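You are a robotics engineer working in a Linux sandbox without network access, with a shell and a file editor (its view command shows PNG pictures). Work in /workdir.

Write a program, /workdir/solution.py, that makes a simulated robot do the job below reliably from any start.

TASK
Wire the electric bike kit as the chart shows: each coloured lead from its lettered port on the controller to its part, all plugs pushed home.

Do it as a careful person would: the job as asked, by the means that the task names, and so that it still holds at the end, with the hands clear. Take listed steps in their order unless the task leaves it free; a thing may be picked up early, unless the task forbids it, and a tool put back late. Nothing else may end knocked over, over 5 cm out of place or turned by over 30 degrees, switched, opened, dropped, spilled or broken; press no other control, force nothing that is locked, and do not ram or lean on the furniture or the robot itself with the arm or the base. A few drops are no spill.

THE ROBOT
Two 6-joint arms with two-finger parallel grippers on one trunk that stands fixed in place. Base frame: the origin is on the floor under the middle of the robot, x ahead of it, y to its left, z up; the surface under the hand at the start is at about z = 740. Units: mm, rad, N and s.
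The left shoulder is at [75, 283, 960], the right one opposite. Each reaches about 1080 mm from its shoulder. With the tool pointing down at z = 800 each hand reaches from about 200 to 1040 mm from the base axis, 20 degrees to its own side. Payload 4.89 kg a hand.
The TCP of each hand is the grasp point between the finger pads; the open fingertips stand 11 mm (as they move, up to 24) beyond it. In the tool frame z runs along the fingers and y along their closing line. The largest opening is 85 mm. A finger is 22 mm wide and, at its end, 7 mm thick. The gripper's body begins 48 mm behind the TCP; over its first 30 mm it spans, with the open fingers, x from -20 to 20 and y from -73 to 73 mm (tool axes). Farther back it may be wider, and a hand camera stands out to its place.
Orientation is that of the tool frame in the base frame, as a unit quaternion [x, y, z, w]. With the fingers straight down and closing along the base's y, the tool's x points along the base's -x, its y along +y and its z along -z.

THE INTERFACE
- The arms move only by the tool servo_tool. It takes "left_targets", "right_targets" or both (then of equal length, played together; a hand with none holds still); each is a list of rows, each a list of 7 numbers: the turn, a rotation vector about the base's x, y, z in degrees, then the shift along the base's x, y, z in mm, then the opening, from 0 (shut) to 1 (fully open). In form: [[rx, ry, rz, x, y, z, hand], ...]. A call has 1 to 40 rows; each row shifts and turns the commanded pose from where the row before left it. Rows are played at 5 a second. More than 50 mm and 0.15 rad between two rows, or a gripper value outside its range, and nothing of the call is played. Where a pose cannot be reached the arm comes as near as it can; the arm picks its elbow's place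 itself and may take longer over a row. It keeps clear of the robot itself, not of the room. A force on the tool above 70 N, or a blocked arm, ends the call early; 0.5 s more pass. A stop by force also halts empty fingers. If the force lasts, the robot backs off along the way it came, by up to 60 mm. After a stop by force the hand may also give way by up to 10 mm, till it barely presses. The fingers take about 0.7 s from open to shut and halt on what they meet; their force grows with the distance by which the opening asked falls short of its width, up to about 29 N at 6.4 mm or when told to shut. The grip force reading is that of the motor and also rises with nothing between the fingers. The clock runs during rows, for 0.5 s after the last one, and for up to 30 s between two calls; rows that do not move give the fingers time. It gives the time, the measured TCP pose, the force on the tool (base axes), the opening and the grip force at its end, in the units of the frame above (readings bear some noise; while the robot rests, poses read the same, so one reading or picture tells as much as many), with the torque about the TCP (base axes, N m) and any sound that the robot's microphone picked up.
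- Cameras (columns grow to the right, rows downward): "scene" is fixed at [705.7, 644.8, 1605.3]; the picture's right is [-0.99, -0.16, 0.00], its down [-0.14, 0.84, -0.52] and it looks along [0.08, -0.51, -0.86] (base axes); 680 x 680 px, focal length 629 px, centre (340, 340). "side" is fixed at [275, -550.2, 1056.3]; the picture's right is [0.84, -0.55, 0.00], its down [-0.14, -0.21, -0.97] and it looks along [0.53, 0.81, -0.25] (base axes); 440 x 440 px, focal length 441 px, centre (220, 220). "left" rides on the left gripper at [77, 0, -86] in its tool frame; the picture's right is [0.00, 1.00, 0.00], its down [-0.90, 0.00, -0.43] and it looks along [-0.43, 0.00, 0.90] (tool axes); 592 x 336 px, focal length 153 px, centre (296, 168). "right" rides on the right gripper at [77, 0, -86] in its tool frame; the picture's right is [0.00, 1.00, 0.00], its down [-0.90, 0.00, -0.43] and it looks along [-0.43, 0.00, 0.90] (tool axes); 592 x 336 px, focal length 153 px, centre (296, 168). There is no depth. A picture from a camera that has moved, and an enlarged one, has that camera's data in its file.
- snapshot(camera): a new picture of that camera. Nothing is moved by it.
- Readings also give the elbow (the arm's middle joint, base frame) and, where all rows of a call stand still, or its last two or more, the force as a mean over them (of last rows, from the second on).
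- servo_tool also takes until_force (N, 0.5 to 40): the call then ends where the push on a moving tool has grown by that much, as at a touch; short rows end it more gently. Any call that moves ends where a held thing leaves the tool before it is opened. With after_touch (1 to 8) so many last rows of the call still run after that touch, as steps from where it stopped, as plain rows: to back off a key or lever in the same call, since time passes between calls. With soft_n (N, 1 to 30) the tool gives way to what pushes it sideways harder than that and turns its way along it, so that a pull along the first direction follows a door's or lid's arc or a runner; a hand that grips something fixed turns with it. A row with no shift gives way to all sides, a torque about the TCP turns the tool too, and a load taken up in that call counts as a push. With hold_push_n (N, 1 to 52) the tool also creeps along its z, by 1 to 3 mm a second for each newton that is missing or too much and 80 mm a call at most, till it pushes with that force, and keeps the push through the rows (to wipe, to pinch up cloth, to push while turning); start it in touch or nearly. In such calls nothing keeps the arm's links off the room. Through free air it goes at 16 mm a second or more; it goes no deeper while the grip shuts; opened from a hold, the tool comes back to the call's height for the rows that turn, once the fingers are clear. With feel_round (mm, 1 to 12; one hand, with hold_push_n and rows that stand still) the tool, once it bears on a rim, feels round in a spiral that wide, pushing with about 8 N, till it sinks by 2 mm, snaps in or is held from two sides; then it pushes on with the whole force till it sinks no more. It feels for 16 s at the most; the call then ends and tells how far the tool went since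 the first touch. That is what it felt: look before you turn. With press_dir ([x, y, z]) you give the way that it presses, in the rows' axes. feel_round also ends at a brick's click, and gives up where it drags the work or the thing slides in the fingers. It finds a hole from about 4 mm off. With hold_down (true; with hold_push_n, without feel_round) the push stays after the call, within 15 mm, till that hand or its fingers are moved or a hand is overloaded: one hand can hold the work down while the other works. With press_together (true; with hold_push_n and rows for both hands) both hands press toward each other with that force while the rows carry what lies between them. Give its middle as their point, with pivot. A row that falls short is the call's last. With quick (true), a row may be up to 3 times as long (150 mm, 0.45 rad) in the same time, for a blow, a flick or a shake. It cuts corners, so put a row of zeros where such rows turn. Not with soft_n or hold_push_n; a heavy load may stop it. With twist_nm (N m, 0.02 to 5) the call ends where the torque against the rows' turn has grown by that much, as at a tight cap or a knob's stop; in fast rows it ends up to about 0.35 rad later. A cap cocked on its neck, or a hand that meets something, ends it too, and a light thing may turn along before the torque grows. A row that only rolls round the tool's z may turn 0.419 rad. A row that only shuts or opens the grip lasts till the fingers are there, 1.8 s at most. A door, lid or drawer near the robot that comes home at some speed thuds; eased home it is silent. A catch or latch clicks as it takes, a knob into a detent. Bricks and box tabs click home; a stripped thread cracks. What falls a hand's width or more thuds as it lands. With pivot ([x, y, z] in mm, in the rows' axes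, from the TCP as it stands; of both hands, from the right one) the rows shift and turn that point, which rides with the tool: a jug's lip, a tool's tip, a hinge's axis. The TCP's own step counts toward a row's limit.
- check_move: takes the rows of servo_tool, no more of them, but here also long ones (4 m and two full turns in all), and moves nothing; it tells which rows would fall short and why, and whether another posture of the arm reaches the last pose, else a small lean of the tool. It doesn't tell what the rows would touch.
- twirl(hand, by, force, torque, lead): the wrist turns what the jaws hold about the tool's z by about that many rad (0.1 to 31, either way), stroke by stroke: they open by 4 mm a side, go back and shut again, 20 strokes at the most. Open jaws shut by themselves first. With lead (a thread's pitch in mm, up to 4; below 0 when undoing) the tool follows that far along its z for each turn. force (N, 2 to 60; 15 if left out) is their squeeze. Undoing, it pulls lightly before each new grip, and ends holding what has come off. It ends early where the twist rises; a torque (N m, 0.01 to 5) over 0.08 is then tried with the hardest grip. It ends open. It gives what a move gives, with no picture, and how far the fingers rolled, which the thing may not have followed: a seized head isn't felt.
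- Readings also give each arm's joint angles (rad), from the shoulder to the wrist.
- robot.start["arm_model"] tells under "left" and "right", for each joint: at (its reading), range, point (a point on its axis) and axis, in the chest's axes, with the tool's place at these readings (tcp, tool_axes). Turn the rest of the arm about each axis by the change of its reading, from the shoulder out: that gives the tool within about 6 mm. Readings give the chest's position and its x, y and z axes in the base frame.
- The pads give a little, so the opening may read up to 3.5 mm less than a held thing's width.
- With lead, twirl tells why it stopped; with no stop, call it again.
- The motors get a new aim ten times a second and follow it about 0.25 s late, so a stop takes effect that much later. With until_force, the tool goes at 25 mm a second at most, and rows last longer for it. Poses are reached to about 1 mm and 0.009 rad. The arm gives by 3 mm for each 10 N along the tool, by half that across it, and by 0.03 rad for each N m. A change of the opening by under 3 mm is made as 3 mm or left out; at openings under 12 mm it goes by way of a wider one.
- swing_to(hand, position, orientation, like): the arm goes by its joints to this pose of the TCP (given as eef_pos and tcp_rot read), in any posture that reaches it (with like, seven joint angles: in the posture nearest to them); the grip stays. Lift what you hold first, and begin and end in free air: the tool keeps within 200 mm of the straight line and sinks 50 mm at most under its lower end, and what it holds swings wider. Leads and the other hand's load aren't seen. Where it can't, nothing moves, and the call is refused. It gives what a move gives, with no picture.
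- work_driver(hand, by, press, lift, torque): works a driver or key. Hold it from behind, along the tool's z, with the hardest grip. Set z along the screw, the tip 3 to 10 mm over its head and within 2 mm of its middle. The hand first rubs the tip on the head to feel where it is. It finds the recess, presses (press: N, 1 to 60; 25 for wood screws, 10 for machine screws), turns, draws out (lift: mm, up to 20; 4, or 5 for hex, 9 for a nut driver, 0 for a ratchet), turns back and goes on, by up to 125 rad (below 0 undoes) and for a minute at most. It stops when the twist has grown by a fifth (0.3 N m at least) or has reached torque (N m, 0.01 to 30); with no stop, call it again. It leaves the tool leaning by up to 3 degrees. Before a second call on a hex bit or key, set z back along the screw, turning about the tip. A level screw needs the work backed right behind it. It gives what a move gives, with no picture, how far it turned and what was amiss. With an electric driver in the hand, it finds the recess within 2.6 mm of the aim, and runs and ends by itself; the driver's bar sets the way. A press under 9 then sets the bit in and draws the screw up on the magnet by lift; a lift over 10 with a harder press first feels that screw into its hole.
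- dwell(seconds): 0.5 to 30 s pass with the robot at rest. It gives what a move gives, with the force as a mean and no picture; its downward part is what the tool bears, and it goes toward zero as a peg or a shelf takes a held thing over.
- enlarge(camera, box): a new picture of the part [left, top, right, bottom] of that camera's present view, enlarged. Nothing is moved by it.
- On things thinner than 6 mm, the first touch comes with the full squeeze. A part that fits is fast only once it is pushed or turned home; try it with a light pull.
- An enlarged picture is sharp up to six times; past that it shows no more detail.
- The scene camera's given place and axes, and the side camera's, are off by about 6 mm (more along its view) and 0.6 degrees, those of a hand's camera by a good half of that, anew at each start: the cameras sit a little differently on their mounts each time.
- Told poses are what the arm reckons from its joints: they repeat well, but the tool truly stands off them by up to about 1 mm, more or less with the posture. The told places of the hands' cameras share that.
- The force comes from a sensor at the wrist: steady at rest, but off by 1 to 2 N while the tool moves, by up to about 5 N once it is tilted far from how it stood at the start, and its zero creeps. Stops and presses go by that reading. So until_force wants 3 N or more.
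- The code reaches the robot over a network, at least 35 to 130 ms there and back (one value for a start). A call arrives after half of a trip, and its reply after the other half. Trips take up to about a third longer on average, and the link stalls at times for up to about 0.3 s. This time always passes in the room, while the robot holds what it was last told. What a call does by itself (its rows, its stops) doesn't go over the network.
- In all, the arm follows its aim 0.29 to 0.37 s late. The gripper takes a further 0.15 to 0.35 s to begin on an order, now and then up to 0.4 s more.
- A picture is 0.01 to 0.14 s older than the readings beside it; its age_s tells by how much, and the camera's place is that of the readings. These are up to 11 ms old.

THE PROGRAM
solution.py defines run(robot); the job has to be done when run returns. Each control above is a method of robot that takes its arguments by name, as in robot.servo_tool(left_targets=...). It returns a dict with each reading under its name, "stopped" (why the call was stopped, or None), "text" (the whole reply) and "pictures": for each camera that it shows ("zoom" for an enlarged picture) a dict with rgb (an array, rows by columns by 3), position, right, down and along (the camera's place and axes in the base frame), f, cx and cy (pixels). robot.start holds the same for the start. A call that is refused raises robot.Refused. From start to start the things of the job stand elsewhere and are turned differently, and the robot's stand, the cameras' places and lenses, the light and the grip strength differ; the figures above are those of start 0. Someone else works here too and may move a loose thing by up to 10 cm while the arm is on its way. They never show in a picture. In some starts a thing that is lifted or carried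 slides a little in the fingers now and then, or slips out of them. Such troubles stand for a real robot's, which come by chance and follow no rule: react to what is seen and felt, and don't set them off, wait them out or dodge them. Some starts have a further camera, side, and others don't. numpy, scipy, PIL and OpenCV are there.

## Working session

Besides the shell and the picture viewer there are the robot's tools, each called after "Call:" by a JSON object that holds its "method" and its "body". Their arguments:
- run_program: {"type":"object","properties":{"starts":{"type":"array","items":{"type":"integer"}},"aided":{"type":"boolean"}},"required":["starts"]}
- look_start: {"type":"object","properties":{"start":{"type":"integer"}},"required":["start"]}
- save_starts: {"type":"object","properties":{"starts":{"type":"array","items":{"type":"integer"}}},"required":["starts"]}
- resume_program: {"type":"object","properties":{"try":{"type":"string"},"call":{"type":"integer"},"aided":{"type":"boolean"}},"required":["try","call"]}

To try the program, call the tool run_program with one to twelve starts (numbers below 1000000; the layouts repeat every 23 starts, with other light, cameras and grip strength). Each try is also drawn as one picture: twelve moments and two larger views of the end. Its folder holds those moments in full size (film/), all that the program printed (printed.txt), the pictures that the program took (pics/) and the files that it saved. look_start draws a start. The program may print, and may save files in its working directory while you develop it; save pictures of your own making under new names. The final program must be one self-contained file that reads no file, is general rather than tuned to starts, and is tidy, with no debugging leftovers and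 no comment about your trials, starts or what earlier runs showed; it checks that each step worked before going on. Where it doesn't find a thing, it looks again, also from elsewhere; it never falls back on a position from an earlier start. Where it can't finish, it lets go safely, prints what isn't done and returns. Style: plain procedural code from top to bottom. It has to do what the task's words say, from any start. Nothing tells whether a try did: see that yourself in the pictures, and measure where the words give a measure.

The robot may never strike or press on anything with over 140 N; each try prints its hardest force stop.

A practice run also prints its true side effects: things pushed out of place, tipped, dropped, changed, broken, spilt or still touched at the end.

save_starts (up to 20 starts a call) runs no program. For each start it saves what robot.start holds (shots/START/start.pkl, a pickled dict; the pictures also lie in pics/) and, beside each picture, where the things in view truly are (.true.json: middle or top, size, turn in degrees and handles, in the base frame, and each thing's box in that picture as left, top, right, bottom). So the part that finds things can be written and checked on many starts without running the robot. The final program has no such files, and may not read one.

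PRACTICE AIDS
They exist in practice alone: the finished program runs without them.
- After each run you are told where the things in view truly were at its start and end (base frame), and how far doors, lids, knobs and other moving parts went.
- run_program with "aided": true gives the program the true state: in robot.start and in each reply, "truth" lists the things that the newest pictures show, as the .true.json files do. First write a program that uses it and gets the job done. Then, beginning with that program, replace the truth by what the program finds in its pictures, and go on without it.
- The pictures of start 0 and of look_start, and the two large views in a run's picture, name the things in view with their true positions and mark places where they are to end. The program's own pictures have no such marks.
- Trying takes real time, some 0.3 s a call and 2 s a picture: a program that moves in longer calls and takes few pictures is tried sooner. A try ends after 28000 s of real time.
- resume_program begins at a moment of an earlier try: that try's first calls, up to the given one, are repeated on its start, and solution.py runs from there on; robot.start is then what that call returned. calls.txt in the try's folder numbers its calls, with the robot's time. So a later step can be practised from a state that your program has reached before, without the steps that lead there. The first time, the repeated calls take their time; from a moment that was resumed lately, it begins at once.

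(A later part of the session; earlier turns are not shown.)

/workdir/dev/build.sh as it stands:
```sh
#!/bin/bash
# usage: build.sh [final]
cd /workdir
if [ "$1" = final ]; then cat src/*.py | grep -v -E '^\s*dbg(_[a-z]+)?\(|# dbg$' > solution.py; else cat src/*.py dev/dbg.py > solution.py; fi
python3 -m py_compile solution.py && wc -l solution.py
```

Call:
{"method": "resume_program", "body": {"try": "018_start130", "call": 44}}

```text
start 130: the program ran to its end; ended at 56 s after 2 calls; force stops 0; side effects: none; picture: runs/021_start130/film.png
truly, at the start (base frame, mm): green lead middle [833.0, 19.0, 744.0]; green plug middle [863.0, 226.0, 746.0], turned -8.0 degrees; green plug middle [786.0, -185.0, 746.0], turned -19.0 degrees; yellow lead middle [687.0, -32.0, 742.0]; yellow plug middle [711.0, 173.0, 746.0], turned 4.0 degrees; yellow plug middle [669.0, -238.0, 746.0], turned 7.0 degrees; red lead middle [809.0, -145.0, 742.0]; red plug middle [804.0, 62.0, 746.0], turned -6.0 degrees; red plug middle [820.0, -353.0, 746.0], turned -3.0 degrees; blue lead middle [700.0, -156.0, 743.0]; blue plug middle [671.0, 51.0, 746.0], turned 2.0 degrees; blue plug middle [738.0, -362.0, 746.0], turned 8.0 degrees
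truly, at the end (base frame, mm): green lead middle [833.0, 19.0, 744.0]; green plug middle [863.0, 226.0, 746.0], turned -8.0 degrees; green plug middle [786.0, -185.0, 746.0], turned -19.0 degrees; yellow lead middle [687.0, -32.0, 742.0]; yellow plug middle [711.0, 173.0, 746.0], turned 4.0 degrees; yellow plug middle [669.0, -238.0, 746.0], turned 7.0 degrees; red lead middle [809.0, -145.0, 742.0]; red plug middle [804.0, 62.0, 746.0], turned -6.0 degrees; red plug middle [820.0, -353.0, 746.0], turned -3.0 degrees; blue lead middle [700.0, -156.0, 743.0]; blue plug middle [671.0, 51.0, 746.0], turned 2.0 degrees; blue plug middle [738.0, -362.0, 746.0], turned 8.0 degrees; orange tyre lever middle [708.0, 810.0, 753.0], turned -90.0 degrees
zero shift: True
A move was refused: row 1 steps farther than a row can; nothing moved
```

```bash
cd /workdir; dev/build.sh final; cmp solution.py /tmp/final.py && echo same
```

```text
1180 solution.py
same
```

Call:
{"method": "run_program", "body": {"starts": [4600,9201,13802,18403,23004,27605,32206,36807,41408,46009,50610,55211]}}

```text
start 4600: the program ran to its end; ended at 764 s after 363 calls; force stops 0; side effects: none; picture: runs/022_start4600/film.png
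truly, at the start (base frame, mm): green lead middle [743.0, 218.0, 747.0]; green plug middle [731.0, 427.0, 746.0], turned -177.0 degrees; green plug middle [765.0, 9.0, 746.0], turned -174.0 degrees; yellow lead middle [665.0, 49.0, 742.0]; yellow plug middle [648.0, 258.0, 746.0], turned 5.0 degrees; yellow plug middle [682.0, -160.0, 746.0], turned 5.0 degrees; red lead middle [764.0, 122.0, 744.0]; red plug middle [759.0, 328.0, 746.0], turned 13.0 degrees; red plug middle [730.0, -84.0, 746.0], turned -7.0 degrees; blue lead middle [763.0, 106.0, 742.0]; blue plug middle [700.0, 305.0, 746.0], turned 17.0 degrees; blue plug middle [808.0, -98.0, 746.0], turned 12.0 degrees
truly, at the end (base frame, mm): green lead middle [724.0, 205.0, 759.0]; green plug middle [833.0, 263.0, 776.0], turned 90.0 degrees; green plug middle [833.0, 159.0, 776.0], turned -90.0 degrees; yellow lead middle [727.0, 39.0, 757.0]; yellow plug middle [833.0, 123.0, 776.0], turned -90.0 degrees; yellow plug middle [833.0, -50.0, 776.0], turned 89.0 degrees; red lead middle [748.0, 222.0, 755.0]; red plug middle [833.0, 360.0, 776.0], turned -90.0 degrees; red plug middle [833.0, 87.0, 776.0], turned 90.0 degrees; blue lead middle [733.0, -51.0, 756.0]; blue plug middle [833.0, 51.0, 776.0], turned -90.0 degrees; blue plug middle [833.0, -155.0, 776.0], turned 90.0 degrees
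Done: all eight plugs are home.

start 9201: the program ran to its end; ended at 831 s after 379 calls; force stops 0; side effects: none; picture: runs/022_start9201/film.png
truly, at the start (base frame, mm): green lead middle [801.0, 31.0, 742.0]; green plug middle [808.0, 240.0, 746.0], turned -2.0 degrees; green plug middle [793.0, -179.0, 746.0], turned -2.0 degrees; yellow lead middle [684.0, -133.0, 742.0]; yellow plug middle [666.0, 76.0, 746.0], turned 5.0 degrees; yellow plug middle [706.0, -342.0, 746.0], turned 5.0 degrees; red lead middle [761.0, -58.0, 742.0]; red plug middle [789.0, 150.0, 746.0], turned -8.0 degrees; red plug middle [733.0, -266.0, 746.0], turned -8.0 degrees; blue lead middle [713.0, 37.0, 743.0]; blue plug middle [728.0, 244.0, 746.0], turned -6.0 degrees; blue plug middle [742.0, -167.0, 750.0], turned 22.0 degrees
truly, at the end (base frame, mm): green lead middle [725.0, 74.0, 756.0]; green plug middle [833.0, 113.0, 776.0], turned -90.0 degrees; green plug middle [833.0, 9.0, 776.0], turned 90.0 degrees; yellow lead middle [727.0, -112.0, 759.0]; yellow plug middle [833.0, -27.0, 776.0], turned -90.0 degrees; yellow plug middle [833.0, -200.0, 776.0], turned 89.0 degrees; red lead middle [744.0, 71.0, 761.0]; red plug middle [833.0, 210.0, 776.0], turned -90.0 degrees; red plug middle [833.0, -63.0, 776.0], turned 90.0 degrees; blue lead middle [731.0, -199.0, 756.0]; blue plug middle [833.0, -99.0, 776.0], turned -90.0 degrees; blue plug middle [833.0, -305.0, 776.0], turned 90.0 degrees
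Done: all eight plugs are home.

start 13802: the program ran to its end; ended at 769 s after 364 calls; force stops 0; side effects: none; picture: runs/022_start13802/film.png
truly, at the start (base frame, mm): green lead middle [773.0, 67.0, 743.0]; green plug middle [766.0, 276.0, 746.0], turned -4.0 degrees; green plug middle [813.0, -137.0, 746.0], turned 19.0 degrees; yellow lead middle [642.0, 90.0, 742.0]; yellow plug middle [665.0, 299.0, 746.0], turned -6.0 degrees; yellow plug middle [620.0, -118.0, 746.0], turned -6.0 degrees; red lead middle [800.0, -42.0, 742.0]; red plug middle [805.0, 168.0, 746.0], turned -3.0 degrees; red plug middle [791.0, -251.0, 746.0], turned -1.0 degrees; blue lead middle [732.0, -42.0, 742.0]; blue plug middle [711.0, 167.0, 746.0], turned 6.0 degrees; blue plug middle [752.0, -251.0, 746.0], turned 6.0 degrees
truly, at the end (base frame, mm): green lead middle [724.0, 114.0, 763.0]; green plug middle [833.0, 163.0, 776.0], turned 86.0 degrees; green plug middle [833.0, 59.0, 776.0], turned -89.0 degrees; yellow lead middle [727.0, -62.0, 757.0]; yellow plug middle [833.0, 23.0, 776.0], turned -90.0 degrees; yellow plug middle [833.0, -150.0, 776.0], turned 89.0 degrees; red lead middle [746.0, 121.0, 756.0]; red plug middle [833.0, 260.0, 776.0], turned -89.0 degrees; red plug middle [833.0, -13.0, 776.0], turned 90.0 degrees; blue lead middle [732.0, -148.0, 756.0]; blue plug middle [833.0, -49.0, 776.0], turned -90.0 degrees; blue plug middle [833.0, -255.0, 776.0], turned 90.0 degrees
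Done: all eight plugs are home.

start 18403: the program ran to its end; ended at 830 s after 380 calls; force stops 0; side effects: none; picture: runs/022_start18403/film.png
truly, at the start (base frame, mm): green lead middle [787.0, 198.0, 742.0]; green plug middle [786.0, 407.0, 746.0], turned 0.0 degrees; green plug middle [787.0, -12.0, 746.0], turned 0.0 degrees; yellow lead middle [687.0, -7.0, 742.0]; yellow plug middle [695.0, 202.0, 746.0], turned -2.0 degrees; yellow plug middle [679.0, -217.0, 746.0], turned -2.0 degrees; red lead middle [859.0, 183.0, 742.0]; red plug middle [866.0, 392.0, 746.0], turned -5.0 degrees; red plug middle [821.0, -19.0, 746.0], turned -23.0 degrees; blue lead middle [844.0, 15.0, 748.0]; blue plug middle [860.0, 223.0, 750.0], turned 172.0 degrees; blue plug middle [830.0, -194.0, 746.0], turned 176.0 degrees
truly, at the end (base frame, mm): green lead middle [773.0, 210.0, 758.0]; green plug middle [883.0, 263.0, 776.0], turned -90.0 degrees; green plug middle [883.0, 159.0, 776.0], turned 90.0 degrees; yellow lead middle [777.0, 39.0, 757.0]; yellow plug middle [883.0, 123.0, 776.0], turned -90.0 degrees; yellow plug middle [883.0, -50.0, 776.0], turned 90.0 degrees; red lead middle [798.0, 220.0, 755.0]; red plug middle [883.0, 360.0, 776.0], turned -90.0 degrees; red plug middle [883.0, 87.0, 776.0], turned 90.0 degrees; blue lead middle [783.0, -53.0, 759.0]; blue plug middle [883.0, 51.0, 776.0], turned 90.0 degrees; blue plug middle [883.0, -155.0, 776.0], turned -90.0 degrees
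Done: all eight plugs are home.

start 23004: the program ran to its end; ended at 802 s after 379 calls; force stops 0; side effects: none; picture: runs/022_start23004/film.png
truly, at the start (base frame, mm): green lead middle [769.0, 107.0, 742.0]; green plug middle [787.0, 316.0, 746.0], turned -5.0 degrees; green plug middle [750.0, -102.0, 746.0], turned -5.0 degrees; yellow lead middle [655.0, 151.0, 742.0]; yellow plug middle [669.0, 360.0, 746.0], turned -4.0 degrees; yellow plug middle [641.0, -59.0, 746.0], turned -4.0 degrees; red lead middle [821.0, 75.0, 742.0]; red plug middle [830.0, 284.0, 746.0], turned -2.0 degrees; red plug middle [812.0, -135.0, 746.0], turned -2.0 degrees; blue lead middle [665.0, -6.0, 742.0]; blue plug middle [687.0, 203.0, 746.0], turned -6.0 degrees; blue plug middle [641.0, -214.0, 746.0], turned -6.0 degrees
truly, at the end (base frame, mm): green lead middle [723.0, 160.0, 758.0]; green plug middle [833.0, 213.0, 776.0], turned -90.0 degrees; green plug middle [833.0, 109.0, 776.0], turned 90.0 degrees; yellow lead middle [727.0, -13.0, 757.0]; yellow plug middle [833.0, 73.0, 776.0], turned -90.0 degrees; yellow plug middle [833.0, -100.0, 776.0], turned 90.0 degrees; red lead middle [747.0, 171.0, 756.0]; red plug middle [833.0, 310.0, 776.0], turned -90.0 degrees; red plug middle [833.0, 37.0, 776.0], turned 90.0 degrees; blue lead middle [731.0, -99.0, 757.0]; blue plug middle [833.0, 1.0, 776.0], turned -89.0 degrees; blue plug middle [833.0, -205.0, 776.0], turned 89.0 degrees
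Done: all eight plugs are home.

start 27605: the program ran to its end; ended at 767 s after 346 calls; force stops 0; side effects: none; picture: runs/022_start27605/film.png
truly, at the start (base frame, mm): green lead middle [724.0, 111.0, 742.0]; green plug middle [707.0, 320.0, 746.0], turned 5.0 degrees; green plug middle [741.0, -99.0, 746.0], turned 5.0 degrees; yellow lead middle [756.0, -126.0, 744.0]; yellow plug middle [819.0, 72.0, 746.0], turned -13.0 degrees; yellow plug middle [707.0, -327.0, 746.0], turned -2.0 degrees; red lead middle [777.0, 97.0, 744.0]; red plug middle [770.0, 305.0, 746.0], turned 1.0 degrees; red plug middle [838.0, -98.0, 746.0], turned 33.0 degrees; blue lead middle [780.0, -44.0, 742.0]; blue plug middle [802.0, 164.0, 746.0], turned -6.0 degrees; blue plug middle [757.0, -252.0, 746.0], turned -12.0 degrees
truly, at the end (base frame, mm): green lead middle [723.0, 112.0, 758.0]; green plug middle [833.0, 163.0, 776.0], turned -90.0 degrees; green plug middle [833.0, 59.0, 776.0], turned 90.0 degrees; yellow lead middle [727.0, -64.0, 758.0]; yellow plug middle [833.0, 23.0, 776.0], turned -89.0 degrees; yellow plug middle [833.0, -150.0, 775.0], turned 91.0 degrees; red lead middle [747.0, 119.0, 756.0]; red plug middle [833.0, 260.0, 775.0], turned -90.0 degrees; red plug middle [833.0, -13.0, 776.0], turned 90.0 degrees; blue lead middle [731.0, -150.0, 756.0]; blue plug middle [833.0, -49.0, 776.0], turned -90.0 degrees; blue plug middle [833.0, -255.0, 776.0], turned 90.0 degrees
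Done: all eight plugs are home.

start 32206: the program ran to its end; ended at 763 s after 366 calls; force stops 0; side effects: none; picture: runs/022_start32206/film.png
truly, at the start (base frame, mm): green lead middle [733.0, 123.0, 742.0]; green plug middle [715.0, 332.0, 746.0], turned 5.0 degrees; green plug middle [751.0, -86.0, 746.0], turned 5.0 degrees; yellow lead middle [654.0, -125.0, 742.0]; yellow plug middle [632.0, 84.0, 746.0], turned 6.0 degrees; yellow plug middle [677.0, -333.0, 746.0], turned 6.0 degrees; red lead middle [800.0, -61.0, 742.0]; red plug middle [785.0, 148.0, 746.0], turned 4.0 degrees; red plug middle [815.0, -271.0, 746.0], turned 4.0 degrees; blue lead middle [703.0, -44.0, 742.0]; blue plug middle [674.0, 164.0, 746.0], turned 8.0 degrees; blue plug middle [732.0, -251.0, 746.0], turned 8.0 degrees
truly, at the end (base frame, mm): green lead middle [722.0, 105.0, 760.0]; green plug middle [833.0, 163.0, 776.0], turned -91.0 degrees; green plug middle [833.0, 59.0, 776.0], turned 91.0 degrees; yellow lead middle [727.0, -62.0, 758.0]; yellow plug middle [833.0, 23.0, 776.0], turned -90.0 degrees; yellow plug middle [833.0, -150.0, 776.0], turned 89.0 degrees; red lead middle [746.0, 122.0, 756.0]; red plug middle [833.0, 260.0, 776.0], turned -90.0 degrees; red plug middle [833.0, -13.0, 775.0], turned 90.0 degrees; blue lead middle [731.0, -150.0, 756.0]; blue plug middle [833.0, -49.0, 776.0], turned -90.0 degrees; blue plug middle [833.0, -255.0, 776.0], turned 90.0 degrees
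Done: all eight plugs are home.

start 36807: the program ran to its end; ended at 804 s after 362 calls; force stops 0; side effects: none; picture: runs/022_start36807/film.png
truly, at the start (base frame, mm): green lead middle [767.0, 210.0, 744.0]; green plug middle [738.0, 418.0, 746.0], turned 9.0 degrees; green plug middle [801.0, 4.0, 746.0], turned 6.0 degrees; yellow lead middle [630.0, 69.0, 742.0]; yellow plug middle [629.0, 279.0, 746.0], turned 0.0 degrees; yellow plug middle [630.0, -141.0, 746.0], turned 0.0 degrees; red lead middle [825.0, -47.0, 742.0]; red plug middle [806.0, 162.0, 746.0], turned 6.0 degrees; red plug middle [845.0, -256.0, 746.0], turned 5.0 degrees; blue lead middle [769.0, 90.0, 742.0]; blue plug middle [808.0, 295.0, 746.0], turned -6.0 degrees; blue plug middle [742.0, -116.0, 746.0], turned 2.0 degrees
truly, at the end (base frame, mm): green lead middle [723.0, 209.0, 758.0]; green plug middle [833.0, 263.0, 776.0], turned -90.0 degrees; green plug middle [833.0, 159.0, 776.0], turned 90.0 degrees; yellow lead middle [727.0, 37.0, 758.0]; yellow plug middle [833.0, 123.0, 776.0], turned -89.0 degrees; yellow plug middle [833.0, -50.0, 776.0], turned 90.0 degrees; red lead middle [747.0, 221.0, 757.0]; red plug middle [833.0, 360.0, 776.0], turned -90.0 degrees; red plug middle [833.0, 87.0, 776.0], turned 89.0 degrees; blue lead middle [731.0, -50.0, 756.0]; blue plug middle [833.0, 51.0, 776.0], turned -90.0 degrees; blue plug middle [833.0, -155.0, 776.0], turned 90.0 degrees
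Done: all eight plugs are home.

start 41408: the program ran to its end; ended at 789 s after 380 calls; force stops 0; side effects: none; picture: runs/022_start41408/film.png
truly, at the start (base frame, mm): green lead middle [766.0, 97.0, 742.0]; green plug middle [802.0, 304.0, 746.0], turned -10.0 degrees; green plug middle [730.0, -109.0, 746.0], turned -10.0 degrees; yellow lead middle [712.0, -119.0, 742.0]; yellow plug middle [653.0, 80.0, 746.0], turned 12.0 degrees; yellow plug middle [767.0, -320.0, 746.0], turned 17.0 degrees; red lead middle [781.0, 8.0, 742.0]; red plug middle [813.0, 215.0, 746.0], turned -9.0 degrees; red plug middle [749.0, -199.0, 746.0], turned -9.0 degrees; blue lead middle [688.0, 55.0, 745.0]; blue plug middle [688.0, 264.0, 746.0], turned 0.0 degrees; blue plug middle [689.0, -155.0, 746.0], turned 3.0 degrees
truly, at the end (base frame, mm): green lead middle [723.0, 110.0, 758.0]; green plug middle [833.0, 163.0, 776.0], turned -90.0 degrees; green plug middle [833.0, 59.0, 776.0], turned 90.0 degrees; yellow lead middle [727.0, -63.0, 758.0]; yellow plug middle [833.0, 23.0, 776.0], turned -90.0 degrees; yellow plug middle [833.0, -150.0, 776.0], turned 90.0 degrees; red lead middle [747.0, 121.0, 756.0]; red plug middle [833.0, 260.0, 776.0], turned -90.0 degrees; red plug middle [833.0, -13.0, 776.0], turned 90.0 degrees; blue lead middle [731.0, -147.0, 757.0]; blue plug middle [833.0, -49.0, 776.0], turned -90.0 degrees; blue plug middle [833.0, -255.0, 775.0], turned 90.0 degrees
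Done: all eight plugs are home.

start 46009: the program ran to its end; ended at 816 s after 384 calls; force stops 0; side effects: none; picture: runs/022_start46009/film.png
truly, at the start (base frame, mm): green lead middle [876.0, -130.0, 742.0]; green plug middle [876.0, 80.0, 746.0], turned 0.0 degrees; green plug middle [875.0, -340.0, 746.0], turned 0.0 degrees; yellow lead middle [681.0, -33.0, 742.0]; yellow plug middle [666.0, 176.0, 746.0], turned 4.0 degrees; yellow plug middle [695.0, -242.0, 746.0], turned 4.0 degrees; red lead middle [831.0, -37.0, 742.0]; red plug middle [836.0, 172.0, 746.0], turned -1.0 degrees; red plug middle [826.0, -247.0, 746.0], turned -1.0 degrees; blue lead middle [745.0, -74.0, 742.0]; blue plug middle [757.0, 135.0, 746.0], turned -3.0 degrees; blue plug middle [732.0, -283.0, 746.0], turned -3.0 degrees
truly, at the end (base frame, mm): green lead middle [773.0, 8.0, 764.0]; green plug middle [883.0, 63.0, 776.0], turned 89.0 degrees; green plug middle [883.0, -41.0, 776.0], turned -91.0 degrees; yellow lead middle [778.0, -163.0, 756.0]; yellow plug middle [883.0, -77.0, 776.0], turned -90.0 degrees; yellow plug middle [883.0, -250.0, 776.0], turned 89.0 degrees; red lead middle [796.0, 20.0, 759.0]; red plug middle [883.0, 160.0, 775.0], turned -90.0 degrees; red plug middle [883.0, -113.0, 776.0], turned 90.0 degrees; blue lead middle [782.0, -248.0, 758.0]; blue plug middle [883.0, -149.0, 776.0], turned -90.0 degrees; blue plug middle [883.0, -355.0, 776.0], turned 89.0 degrees; orange tyre lever middle [708.0, 810.0, 753.0], turned -90.0 degrees
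Done: all eight plugs are home.

start 50610: the program ran to its end; ended at 733 s after 345 calls; force stops 0; side effects: none; picture: runs/022_start50610/film.png
truly, at the start (base frame, mm): green lead middle [722.0, -82.0, 742.0]; green plug middle [725.0, 127.0, 746.0], turned -1.0 degrees; green plug middle [719.0, -292.0, 746.0], turned -1.0 degrees; yellow lead middle [636.0, -106.0, 742.0]; yellow plug middle [652.0, 104.0, 746.0], turned -4.0 degrees; yellow plug middle [620.0, -315.0, 746.0], turned -4.0 degrees; red lead middle [767.0, 41.0, 745.0]; red plug middle [766.0, 247.0, 746.0], turned -15.0 degrees; red plug middle [792.0, -166.0, 746.0], turned 1.0 degrees; blue lead middle [794.0, 148.0, 742.0]; blue plug middle [818.0, 357.0, 746.0], turned -8.0 degrees; blue plug middle [762.0, -59.0, 746.0], turned -9.0 degrees
truly, at the end (base frame, mm): green lead middle [723.0, 113.0, 759.0]; green plug middle [833.0, 163.0, 776.0], turned -90.0 degrees; green plug middle [833.0, 59.0, 776.0], turned 90.0 degrees; yellow lead middle [728.0, -62.0, 757.0]; yellow plug middle [833.0, 23.0, 776.0], turned -89.0 degrees; yellow plug middle [833.0, -150.0, 776.0], turned 89.0 degrees; red lead middle [746.0, 122.0, 756.0]; red plug middle [833.0, 260.0, 776.0], turned -90.0 degrees; red plug middle [833.0, -13.0, 775.0], turned 90.0 degrees; blue lead middle [731.0, -149.0, 757.0]; blue plug middle [833.0, -49.0, 776.0], turned -90.0 degrees; blue plug middle [833.0, -255.0, 776.0], turned 89.0 degrees
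Done: all eight plugs are home.

start 55211: the program ran to its end; ended at 825 s after 400 calls; force stops 0; side effects: none; picture: runs/022_start55211/film.png
truly, at the start (base frame, mm): green lead middle [716.0, 104.0, 742.0]; green plug middle [692.0, 312.0, 746.0], turned 7.0 degrees; green plug middle [741.0, -105.0, 746.0], turned 7.0 degrees; yellow lead middle [707.0, -41.0, 742.0]; yellow plug middle [670.0, 166.0, 746.0], turned 10.0 degrees; yellow plug middle [745.0, -247.0, 746.0], turned 10.0 degrees; red lead middle [812.0, -90.0, 742.0]; red plug middle [798.0, 119.0, 746.0], turned -2.0 degrees; red plug middle [820.0, -299.0, 746.0], turned -2.0 degrees; blue lead middle [800.0, 4.0, 744.0]; blue plug middle [816.0, 210.0, 746.0], turned 8.0 degrees; blue plug middle [788.0, -201.0, 746.0], turned 11.0 degrees
truly, at the end (base frame, mm): green lead middle [723.0, 110.0, 758.0]; green plug middle [833.0, 163.0, 776.0], turned -90.0 degrees; green plug middle [833.0, 59.0, 776.0], turned 90.0 degrees; yellow lead middle [729.0, -67.0, 756.0]; yellow plug middle [833.0, 23.0, 776.0], turned -90.0 degrees; yellow plug middle [833.0, -150.0, 776.0], turned 90.0 degrees; red lead middle [747.0, 119.0, 756.0]; red plug middle [833.0, 260.0, 776.0], turned -90.0 degrees; red plug middle [833.0, -13.0, 776.0], turned 90.0 degrees; blue lead middle [731.0, -153.0, 758.0]; blue plug middle [833.0, -49.0, 776.0], turned -90.0 degrees; blue plug middle [833.0, -255.0, 776.0], turned 90.0 degrees
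Done: all eight plugs are home.
```

```bash
cd /workdir; head -c 600 runs/022_start13802/calls.txt; grep -l -i -E "thud|pop" runs/022_*/calls.txt runs/022_*/printed.txt; ls runs/022_start13802/pics | wc -l; ls runs/022_start13802/pics | sed -n '1,6p;70,100p' | tr '\n' ' '
```

```text
1 2.5 s servo_tool
2 2.6 s enlarge
3 2.8 s enlarge
4 2.9 s enlarge
5 3.0 s enlarge
6 3.2 s enlarge
7 3.5 s enlarge
8 6.7 s servo_tool
9 6.8 s enlarge
10 9.5 s servo_tool
11 9.6 s enlarge
12 12.1 s servo_tool
13 12.2 s enlarge
14 14.7 s servo_tool
15 14.9 s enlarge
16 17.6 s servo_tool
17 17.7 s enlarge
18 20.4 s servo_tool
19 20.5 s enlarge
20 24.6 s servo_tool
21 24.7 s enlarge
22 27.5 s servo_tool
23 27.6 s enlarge
24 30.1 s servo_tool
25 30.2 s enlarge
26 32.7 s servo_tool
27 32.8 s enlarge
28 35.5 s servo_tool
29 35.6 s enlarge
30 38.4 s servo_tool
31 38.5 s enlarge
32 46.5 s servo_tool
33278
000_left.json 000_left.png 000_right.json 000_right.png 000_scene.json 000_scene.png 078_zoom.png 098_zoom.json 098_zoom.png 099_zoom.json 099_zoom.png 101_zoom.json 101_zoom.png 102_zoom.json 102_zoom.png 103_zoom.json 103_zoom.png 104_zoom.json 104_zoom.png 118_zoom.json 118_zoom.png 119_zoom.json 119_zoom.png 121_zoom.json 121_zoom.png 122_zoom.json 122_zoom.png 123_zoom.json 123_zoom.png 124_zoom.json 124_zoom.png 144_zoom.json 144_zoom.png 145_zoom.json 145_zoom.png 147_zoom.json 147_zoom.png 
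```

View /workdir/runs/022_start13802/film.png

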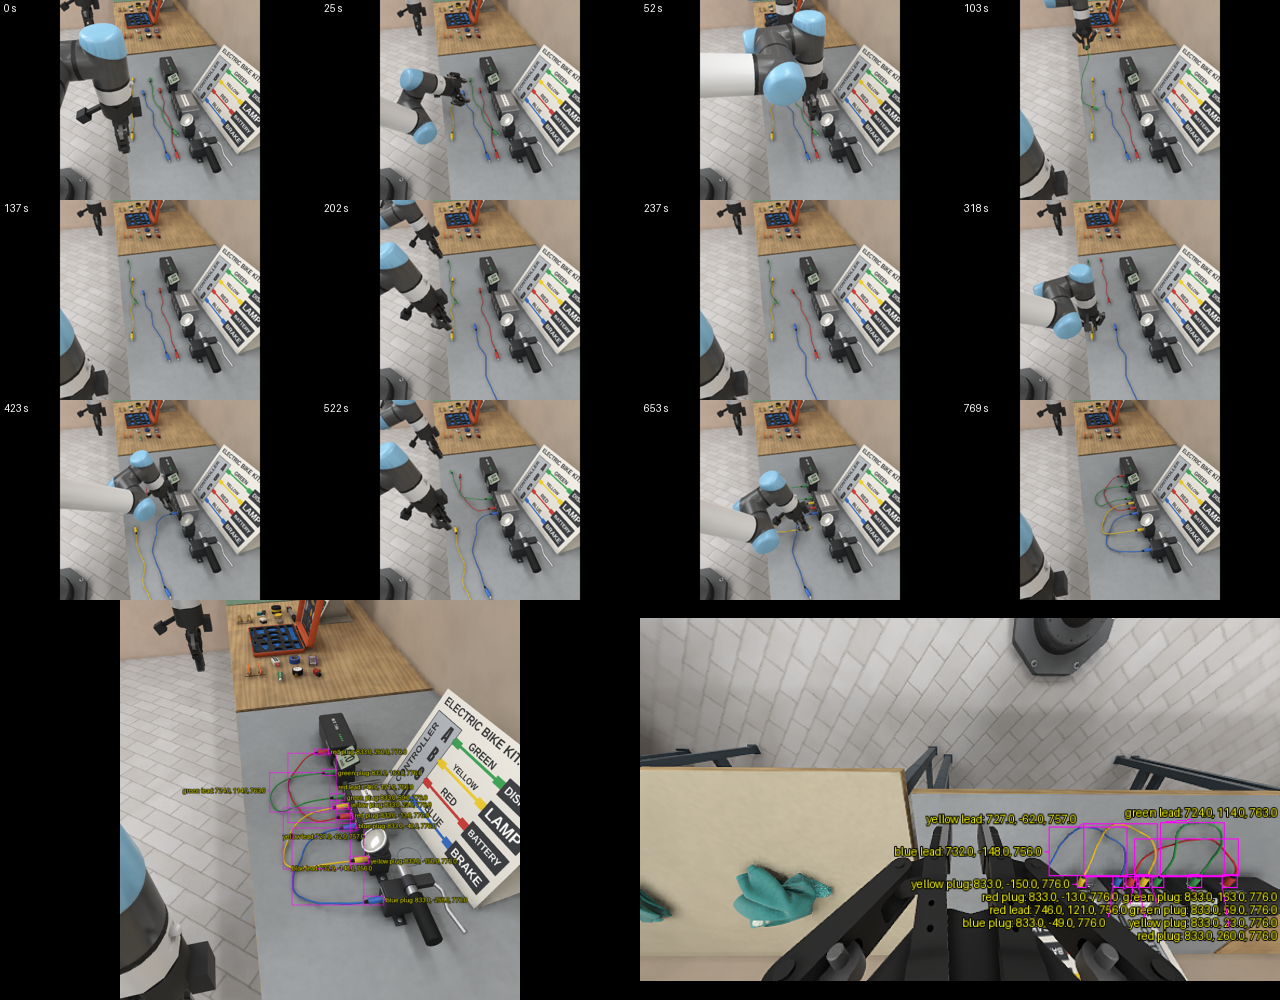

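Call:
{"method": "run_program", "body": {"starts": [69012,92013,115014,138015,161016,184017,207018,230019,460020,690021,920022]}}

```text
start 69012: the program ran to its end; ended at 747 s after 363 calls; force stops 0; side effects: none; picture: runs/023_start69012/film.png
truly, at the start (base frame, mm): green lead middle [749.0, 102.0, 742.0]; green plug middle [781.0, 309.0, 746.0], turned -9.0 degrees; green plug middle [717.0, -106.0, 746.0], turned -9.0 degrees; yellow lead middle [664.0, -59.0, 742.0]; yellow plug middle [623.0, 146.0, 746.0], turned 9.0 degrees; yellow plug middle [706.0, -264.0, 746.0], turned 12.0 degrees; red lead middle [816.0, 74.0, 742.0]; red plug middle [829.0, 283.0, 746.0], turned -3.0 degrees; red plug middle [803.0, -136.0, 746.0], turned -3.0 degrees; blue lead middle [658.0, 36.0, 744.0]; blue plug middle [691.0, 243.0, 746.0], turned -7.0 degrees; blue plug middle [633.0, -172.0, 746.0], turned -6.0 degrees
truly, at the end (base frame, mm): green lead middle [723.0, 113.0, 758.0]; green plug middle [833.0, 163.0, 776.0], turned -90.0 degrees; green plug middle [833.0, 59.0, 776.0], turned 90.0 degrees; yellow lead middle [727.0, -64.0, 756.0]; yellow plug middle [833.0, 23.0, 775.0], turned -91.0 degrees; yellow plug middle [833.0, -150.0, 776.0], turned 90.0 degrees; red lead middle [748.0, 121.0, 757.0]; red plug middle [833.0, 260.0, 776.0], turned -90.0 degrees; red plug middle [833.0, -13.0, 776.0], turned 90.0 degrees; blue lead middle [730.0, -151.0, 760.0]; blue plug middle [833.0, -49.0, 776.0], turned -91.0 degrees; blue plug middle [833.0, -255.0, 776.0], turned 91.0 degrees
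Done: all eight plugs are home.

start 92013: the program ran to its end; ended at 798 s after 378 calls; force stops 0; side effects: none; picture: runs/023_start92013/film.png
truly, at the start (base frame, mm): green lead middle [792.0, 61.0, 742.0]; green plug middle [793.0, 270.0, 746.0], turned 3.0 degrees; green plug middle [752.0, -143.0, 746.0], turned -22.0 degrees; yellow lead middle [643.0, 10.0, 742.0]; yellow plug middle [645.0, 220.0, 746.0], turned -1.0 degrees; yellow plug middle [641.0, -200.0, 746.0], turned -1.0 degrees; red lead middle [815.0, -109.0, 742.0]; red plug middle [820.0, 100.0, 746.0], turned -2.0 degrees; red plug middle [804.0, -319.0, 746.0], turned -2.0 degrees; blue lead middle [694.0, 34.0, 742.0]; blue plug middle [708.0, 243.0, 746.0], turned -4.0 degrees; blue plug middle [680.0, -175.0, 746.0], turned -4.0 degrees
truly, at the end (base frame, mm): green lead middle [722.0, 60.0, 757.0]; green plug middle [833.0, 113.0, 775.0], turned -90.0 degrees; green plug middle [833.0, 9.0, 776.0], turned 91.0 degrees; yellow lead middle [728.0, -113.0, 757.0]; yellow plug middle [833.0, -27.0, 776.0], turned -90.0 degrees; yellow plug middle [833.0, -200.0, 776.0], turned 90.0 degrees; red lead middle [746.0, 73.0, 756.0]; red plug middle [833.0, 210.0, 776.0], turned -90.0 degrees; red plug middle [833.0, -63.0, 775.0], turned 89.0 degrees; blue lead middle [731.0, -202.0, 758.0]; blue plug middle [833.0, -99.0, 776.0], turned -90.0 degrees; blue plug middle [833.0, -305.0, 776.0], turned 90.0 degrees
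Done: all eight plugs are home.

start 115014: the program ran to its end; ended at 756 s after 364 calls; force stops 0; side effects: none; picture: runs/023_start115014/film.png
truly, at the start (base frame, mm): green lead middle [760.0, -20.0, 742.0]; green plug middle [778.0, 189.0, 746.0], turned -5.0 degrees; green plug middle [741.0, -229.0, 746.0], turned -5.0 degrees; yellow lead middle [778.0, -221.0, 743.0]; yellow plug middle [818.0, -17.0, 747.0], turned -20.0 degrees; yellow plug middle [746.0, -428.0, 746.0], turned -9.0 degrees; red lead middle [802.0, -12.0, 744.0]; red plug middle [817.0, 197.0, 746.0], turned -3.0 degrees; red plug middle [779.0, -220.0, 750.0], turned -9.0 degrees; blue lead middle [686.0, -20.0, 742.0]; blue plug middle [666.0, 189.0, 746.0], turned 5.0 degrees; blue plug middle [706.0, -229.0, 746.0], turned 5.0 degrees
truly, at the end (base frame, mm): green lead middle [723.0, 12.0, 758.0]; green plug middle [833.0, 63.0, 776.0], turned -90.0 degrees; green plug middle [833.0, -41.0, 776.0], turned 90.0 degrees; yellow lead middle [728.0, -160.0, 757.0]; yellow plug middle [833.0, -77.0, 776.0], turned -90.0 degrees; yellow plug middle [833.0, -250.0, 776.0], turned 90.0 degrees; red lead middle [748.0, 22.0, 755.0]; red plug middle [833.0, 160.0, 776.0], turned -90.0 degrees; red plug middle [833.0, -113.0, 776.0], turned 89.0 degrees; blue lead middle [731.0, -249.0, 758.0]; blue plug middle [833.0, -149.0, 776.0], turned -90.0 degrees; blue plug middle [833.0, -355.0, 776.0], turned 89.0 degrees; orange tyre lever middle [658.0, 810.0, 753.0], turned -90.0 degrees; glue tube middle [778.0, 735.0, 748.0], turned -96.0 degrees; orange tyre lever middle [703.0, 810.0, 753.0], turned -90.0 degrees; lever rest middle [680.0,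 813.0, 745.0], turned -90.0 degrees
Done: all eight plugs are home.

start 138015: the program ran to its end; ended at 752 s after 364 calls; force stops 0; side effects: none; picture: runs/023_start138015/film.png
truly, at the start (base frame, mm): green lead middle [833.0, 19.0, 744.0]; green plug middle [863.0, 226.0, 746.0], turned -8.0 degrees; green plug middle [786.0, -185.0, 746.0], turned -19.0 degrees; yellow lead middle [687.0, -32.0, 742.0]; yellow plug middle [711.0, 173.0, 746.0], turned 4.0 degrees; yellow plug middle [669.0, -238.0, 746.0], turned 7.0 degrees; red lead middle [809.0, -145.0, 742.0]; red plug middle [804.0, 62.0, 746.0], turned -6.0 degrees; red plug middle [820.0, -353.0, 746.0], turned -3.0 degrees; blue lead middle [700.0, -156.0, 743.0]; blue plug middle [671.0, 51.0, 746.0], turned 2.0 degrees; blue plug middle [738.0, -362.0, 746.0], turned 8.0 degrees
truly, at the end (base frame, mm): green lead middle [772.0, 9.0, 757.0]; green plug middle [883.0, 63.0, 775.0], turned -90.0 degrees; green plug middle [883.0, -41.0, 776.0], turned 90.0 degrees; yellow lead middle [777.0, -163.0, 758.0]; yellow plug middle [883.0, -77.0, 776.0], turned -90.0 degrees; yellow plug middle [883.0, -250.0, 776.0], turned 90.0 degrees; red lead middle [797.0, 22.0, 756.0]; red plug middle [883.0, 160.0, 776.0], turned -90.0 degrees; red plug middle [883.0, -113.0, 776.0], turned 90.0 degrees; blue lead middle [782.0, -248.0, 756.0]; blue plug middle [883.0, -149.0, 776.0], turned -90.0 degrees; blue plug middle [883.0, -355.0, 775.0], turned 90.0 degrees; orange tyre lever middle [708.0, 810.0, 753.0], turned -90.0 degrees
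Done: all eight plugs are home.

start 161016: the program ran to its end; ended at 827 s after 384 calls; force stops 0; side effects: none; picture: runs/023_start161016/film.png
truly, at the start (base frame, mm): green lead middle [780.0, 117.0, 742.0]; green plug middle [769.0, 325.0, 746.0], turned 7.0 degrees; green plug middle [815.0, -89.0, 746.0], turned 16.0 degrees; yellow lead middle [708.0, 20.0, 742.0]; yellow plug middle [656.0, 222.0, 746.0], turned 14.0 degrees; yellow plug middle [742.0, -186.0, 746.0], turned 9.0 degrees; red lead middle [776.0, -54.0, 747.0]; red plug middle [832.0, 147.0, 746.0], turned -12.0 degrees; red plug middle [763.0, -260.0, 746.0], turned 6.0 degrees; blue lead middle [703.0, 109.0, 745.0]; blue plug middle [719.0, 314.0, 746.0], turned 10.0 degrees; blue plug middle [674.0, -97.0, 746.0], turned 0.0 degrees
truly, at the end (base frame, mm): green lead middle [724.0, 161.0, 755.0]; green plug middle [833.0, 213.0, 776.0], turned -90.0 degrees; green plug middle [833.0, 109.0, 776.0], turned 90.0 degrees; yellow lead middle [728.0, -17.0, 756.0]; yellow plug middle [833.0, 73.0, 776.0], turned -90.0 degrees; yellow plug middle [833.0, -100.0, 776.0], turned 90.0 degrees; red lead middle [746.0, 169.0, 763.0]; red plug middle [833.0, 310.0, 776.0], turned -90.0 degrees; red plug middle [833.0, 37.0, 776.0], turned 89.0 degrees; blue lead middle [731.0, -102.0, 757.0]; blue plug middle [833.0, 1.0, 776.0], turned -90.0 degrees; blue plug middle [833.0, -205.0, 776.0], turned 90.0 degrees
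Done: all eight plugs are home.

start 184017: the program ran to its end; ended at 991 s after 540 calls; force stops 0; side effects: none; picture: runs/023_start184017/film.png
truly, at the start (base frame, mm): green lead middle [824.0, 107.0, 742.0]; green plug middle [831.0, 317.0, 746.0], turned -2.0 degrees; green plug middle [817.0, -102.0, 746.0], turned -2.0 degrees; yellow lead middle [695.0, -65.0, 743.0]; yellow plug middle [665.0, 141.0, 746.0], turned 5.0 degrees; yellow plug middle [719.0, -273.0, 746.0], turned 6.0 degrees; red lead middle [798.0, -59.0, 742.0]; red plug middle [799.0, 151.0, 746.0], turned 0.0 degrees; red plug middle [796.0, -268.0, 746.0], turned 0.0 degrees; blue lead middle [685.0, 111.0, 744.0]; blue plug middle [664.0, 319.0, 746.0], turned 4.0 degrees; blue plug middle [702.0, -99.0, 747.0], turned 6.0 degrees
truly, at the end (base frame, mm): green lead middle [742.0, 146.0, 761.0]; green plug middle [833.0, 163.0, 776.0], turned 90.0 degrees; green plug middle [833.0, 59.0, 776.0], turned -89.0 degrees; yellow lead middle [727.0, -61.0, 760.0]; yellow plug middle [832.0, 23.0, 776.0], turned -90.0 degrees; yellow plug middle [833.0, -150.0, 776.0], turned 89.0 degrees; red lead middle [748.0, 117.0, 761.0]; red plug middle [833.0, 260.0, 776.0], turned -89.0 degrees; red plug middle [833.0, -13.0, 776.0], turned 87.0 degrees; blue lead middle [732.0, -148.0, 756.0]; blue plug middle [833.0, -49.0, 776.0], turned -90.0 degrees; blue plug middle [833.0, -255.0, 776.0], turned 90.0 degrees
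Done: all eight plugs are home.

start 207018: the program ran to its end; ended at 820 s after 399 calls; force stops 0; side effects: none; picture: runs/023_start207018/film.png
truly, at the start (base frame, mm): green lead middle [767.0, 265.0, 743.0]; green plug middle [816.0, 469.0, 746.0], turned -14.0 degrees; green plug middle [718.0, 62.0, 747.0], turned -10.0 degrees; yellow lead middle [726.0, 47.0, 742.0]; yellow plug middle [714.0, 256.0, 746.0], turned 2.0 degrees; yellow plug middle [738.0, -162.0, 746.0], turned 3.0 degrees; red lead middle [788.0, 135.0, 742.0]; red plug middle [814.0, 343.0, 746.0], turned -7.0 degrees; red plug middle [761.0, -73.0, 746.0], turned -7.0 degrees; blue lead middle [754.0, 229.0, 745.0]; blue plug middle [752.0, 439.0, 746.0], turned -3.0 degrees; blue plug middle [759.0, 20.0, 746.0], turned 0.0 degrees
truly, at the end (base frame, mm): green lead middle [723.0, 214.0, 758.0]; green plug middle [833.0, 263.0, 776.0], turned -90.0 degrees; green plug middle [833.0, 159.0, 776.0], turned 90.0 degrees; yellow lead middle [728.0, 36.0, 756.0]; yellow plug middle [833.0, 123.0, 776.0], turned -90.0 degrees; yellow plug middle [833.0, -50.0, 776.0], turned 90.0 degrees; red lead middle [747.0, 220.0, 758.0]; red plug middle [833.0, 360.0, 776.0], turned -89.0 degrees; red plug middle [833.0, 87.0, 776.0], turned 90.0 degrees; blue lead middle [731.0, -51.0, 758.0]; blue plug middle [833.0, 51.0, 776.0], turned -90.0 degrees; blue plug middle [833.0, -155.0, 776.0], turned 90.0 degrees
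Done: all eight plugs are home.

start 230019: the program ran to its end; ended at 795 s after 365 calls; force stops 0; side effects: none; picture: runs/023_start230019/film.png
truly, at the start (base frame, mm): green lead middle [772.0, 102.0, 744.0]; green plug middle [758.0, 310.0, 746.0], turned 7.0 degrees; green plug middle [813.0, -103.0, 746.0], turned 16.0 degrees; yellow lead middle [644.0, -81.0, 742.0]; yellow plug middle [634.0, 128.0, 746.0], turned 3.0 degrees; yellow plug middle [654.0, -291.0, 746.0], turned 3.0 degrees; red lead middle [778.0, -93.0, 742.0]; red plug middle [810.0, 113.0, 746.0], turned -8.0 degrees; red plug middle [760.0, -302.0, 746.0], turned -4.0 degrees; blue lead middle [738.0, 21.0, 742.0]; blue plug middle [759.0, 229.0, 746.0], turned -9.0 degrees; blue plug middle [719.0, -187.0, 746.0], turned -6.0 degrees
truly, at the end (base frame, mm): green lead middle [722.0, 109.0, 758.0]; green plug middle [833.0, 163.0, 776.0], turned -90.0 degrees; green plug middle [833.0, 59.0, 776.0], turned 90.0 degrees; yellow lead middle [727.0, -62.0, 757.0]; yellow plug middle [833.0, 23.0, 776.0], turned -90.0 degrees; yellow plug middle [833.0, -150.0, 776.0], turned 90.0 degrees; red lead middle [747.0, 121.0, 756.0]; red plug middle [833.0, 260.0, 776.0], turned -90.0 degrees; red plug middle [833.0, -13.0, 776.0], turned 90.0 degrees; blue lead middle [731.0, -149.0, 756.0]; blue plug middle [833.0, -49.0, 776.0], turned -90.0 degrees; blue plug middle [833.0, -255.0, 776.0], turned 90.0 degrees
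Done: all eight plugs are home.

start 460020: the program ran to its end; ended at 757 s after 363 calls; force stops 0; side effects: none; picture: runs/023_start460020/film.png
truly, at the start (base frame, mm): green lead middle [793.0, -20.0, 742.0]; green plug middle [793.0, 189.0, 746.0], turned 0.0 degrees; green plug middle [794.0, -230.0, 746.0], turned 0.0 degrees; yellow lead middle [773.0, -146.0, 742.0]; yellow plug middle [765.0, 64.0, 746.0], turned 2.0 degrees; yellow plug middle [781.0, -355.0, 746.0], turned 2.0 degrees; red lead middle [842.0, -115.0, 742.0]; red plug middle [860.0, 94.0, 746.0], turned -5.0 degrees; red plug middle [823.0, -324.0, 746.0], turned -5.0 degrees; blue lead middle [708.0, -106.0, 742.0]; blue plug middle [688.0, 103.0, 746.0], turned 5.0 degrees; blue plug middle [727.0, -315.0, 746.0], turned 5.0 degrees
truly, at the end (base frame, mm): green lead middle [772.0, 9.0, 758.0]; green plug middle [883.0, 63.0, 776.0], turned -91.0 degrees; green plug middle [883.0, -41.0, 776.0], turned 90.0 degrees; yellow lead middle [777.0, -163.0, 758.0]; yellow plug middle [883.0, -77.0, 776.0], turned -90.0 degrees; yellow plug middle [883.0, -250.0, 776.0], turned 90.0 degrees; red lead middle [796.0, 22.0, 756.0]; red plug middle [883.0, 160.0, 776.0], turned -90.0 degrees; red plug middle [883.0, -113.0, 776.0], turned 89.0 degrees; blue lead middle [781.0, -249.0, 758.0]; blue plug middle [883.0, -149.0, 776.0], turned -90.0 degrees; blue plug middle [883.0, -355.0, 776.0], turned 90.0 degrees; orange tyre lever middle [708.0, 810.0, 753.0], turned -90.0 degrees
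Done: all eight plugs are home.

start 690021: the program ran to its end; ended at 746 s after 361 calls; force stops 0; side effects: none; picture: runs/023_start690021/film.png
truly, at the start (base frame, mm): green lead middle [783.0, -131.0, 742.0]; green plug middle [740.0, 74.0, 746.0], turned 12.0 degrees; green plug middle [826.0, -337.0, 746.0], turned 12.0 degrees; yellow lead middle [690.0, 31.0, 744.0]; yellow plug middle [746.0, 232.0, 746.0], turned -7.0 degrees; yellow plug middle [635.0, -169.0, 746.0], turned -7.0 degrees; red lead middle [811.0, -52.0, 742.0]; red plug middle [802.0, 158.0, 746.0], turned 3.0 degrees; red plug middle [820.0, -261.0, 746.0], turned 3.0 degrees; blue lead middle [688.0, -100.0, 742.0]; blue plug middle [699.0, 109.0, 746.0], turned -5.0 degrees; blue plug middle [676.0, -309.0, 746.0], turned -3.0 degrees
truly, at the end (base frame, mm): green lead middle [723.0, 63.0, 758.0]; green plug middle [833.0, 113.0, 776.0], turned -90.0 degrees; green plug middle [833.0, 9.0, 776.0], turned 90.0 degrees; yellow lead middle [728.0, -114.0, 758.0]; yellow plug middle [833.0, -27.0, 776.0], turned -90.0 degrees; yellow plug middle [833.0, -200.0, 776.0], turned 90.0 degrees; red lead middle [748.0, 72.0, 756.0]; red plug middle [833.0, 210.0, 776.0], turned -90.0 degrees; red plug middle [833.0, -63.0, 776.0], turned 89.0 degrees; blue lead middle [731.0, -200.0, 757.0]; blue plug middle [833.0, -99.0, 776.0], turned -90.0 degrees; blue plug middle [833.0, -305.0, 775.0], turned 91.0 degrees
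Done: all eight plugs are home.

start 920022: the program ran to its end; ended at 720 s after 345 calls; force stops 0; side effects: none; picture: runs/023_start920022/film.png
truly, at the start (base frame, mm): green lead middle [700.0, 47.0, 742.0]; green plug middle [657.0, 252.0, 746.0], turned 12.0 degrees; green plug middle [744.0, -159.0, 746.0], turned 12.0 degrees; yellow lead middle [674.0, -157.0, 742.0]; yellow plug middle [661.0, 52.0, 746.0], turned 4.0 degrees; yellow plug middle [689.0, -367.0, 746.0], turned 4.0 degrees; red lead middle [783.0, -69.0, 747.0]; red plug middle [773.0, 139.0, 746.0], turned -5.0 degrees; red plug middle [824.0, -274.0, 746.0], turned 10.0 degrees; blue lead middle [804.0, -37.0, 749.0]; blue plug middle [825.0, 172.0, 746.0], turned -2.0 degrees; blue plug middle [766.0, -243.0, 746.0], turned -18.0 degrees
truly, at the end (base frame, mm): green lead middle [724.0, 114.0, 756.0]; green plug middle [833.0, 163.0, 776.0], turned -90.0 degrees; green plug middle [833.0, 59.0, 775.0], turned 89.0 degrees; yellow lead middle [727.0, -64.0, 757.0]; yellow plug middle [833.0, 23.0, 776.0], turned -90.0 degrees; yellow plug middle [833.0, -150.0, 776.0], turned 90.0 degrees; red lead middle [748.0, 119.0, 757.0]; red plug middle [833.0, 260.0, 776.0], turned -90.0 degrees; red plug middle [833.0, -13.0, 776.0], turned 89.0 degrees; blue lead middle [732.0, -149.0, 757.0]; blue plug middle [833.0, -49.0, 776.0], turned -89.0 degrees; blue plug middle [833.0, -255.0, 776.0], turned 90.0 degrees
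Done: all eight plugs are home.
```

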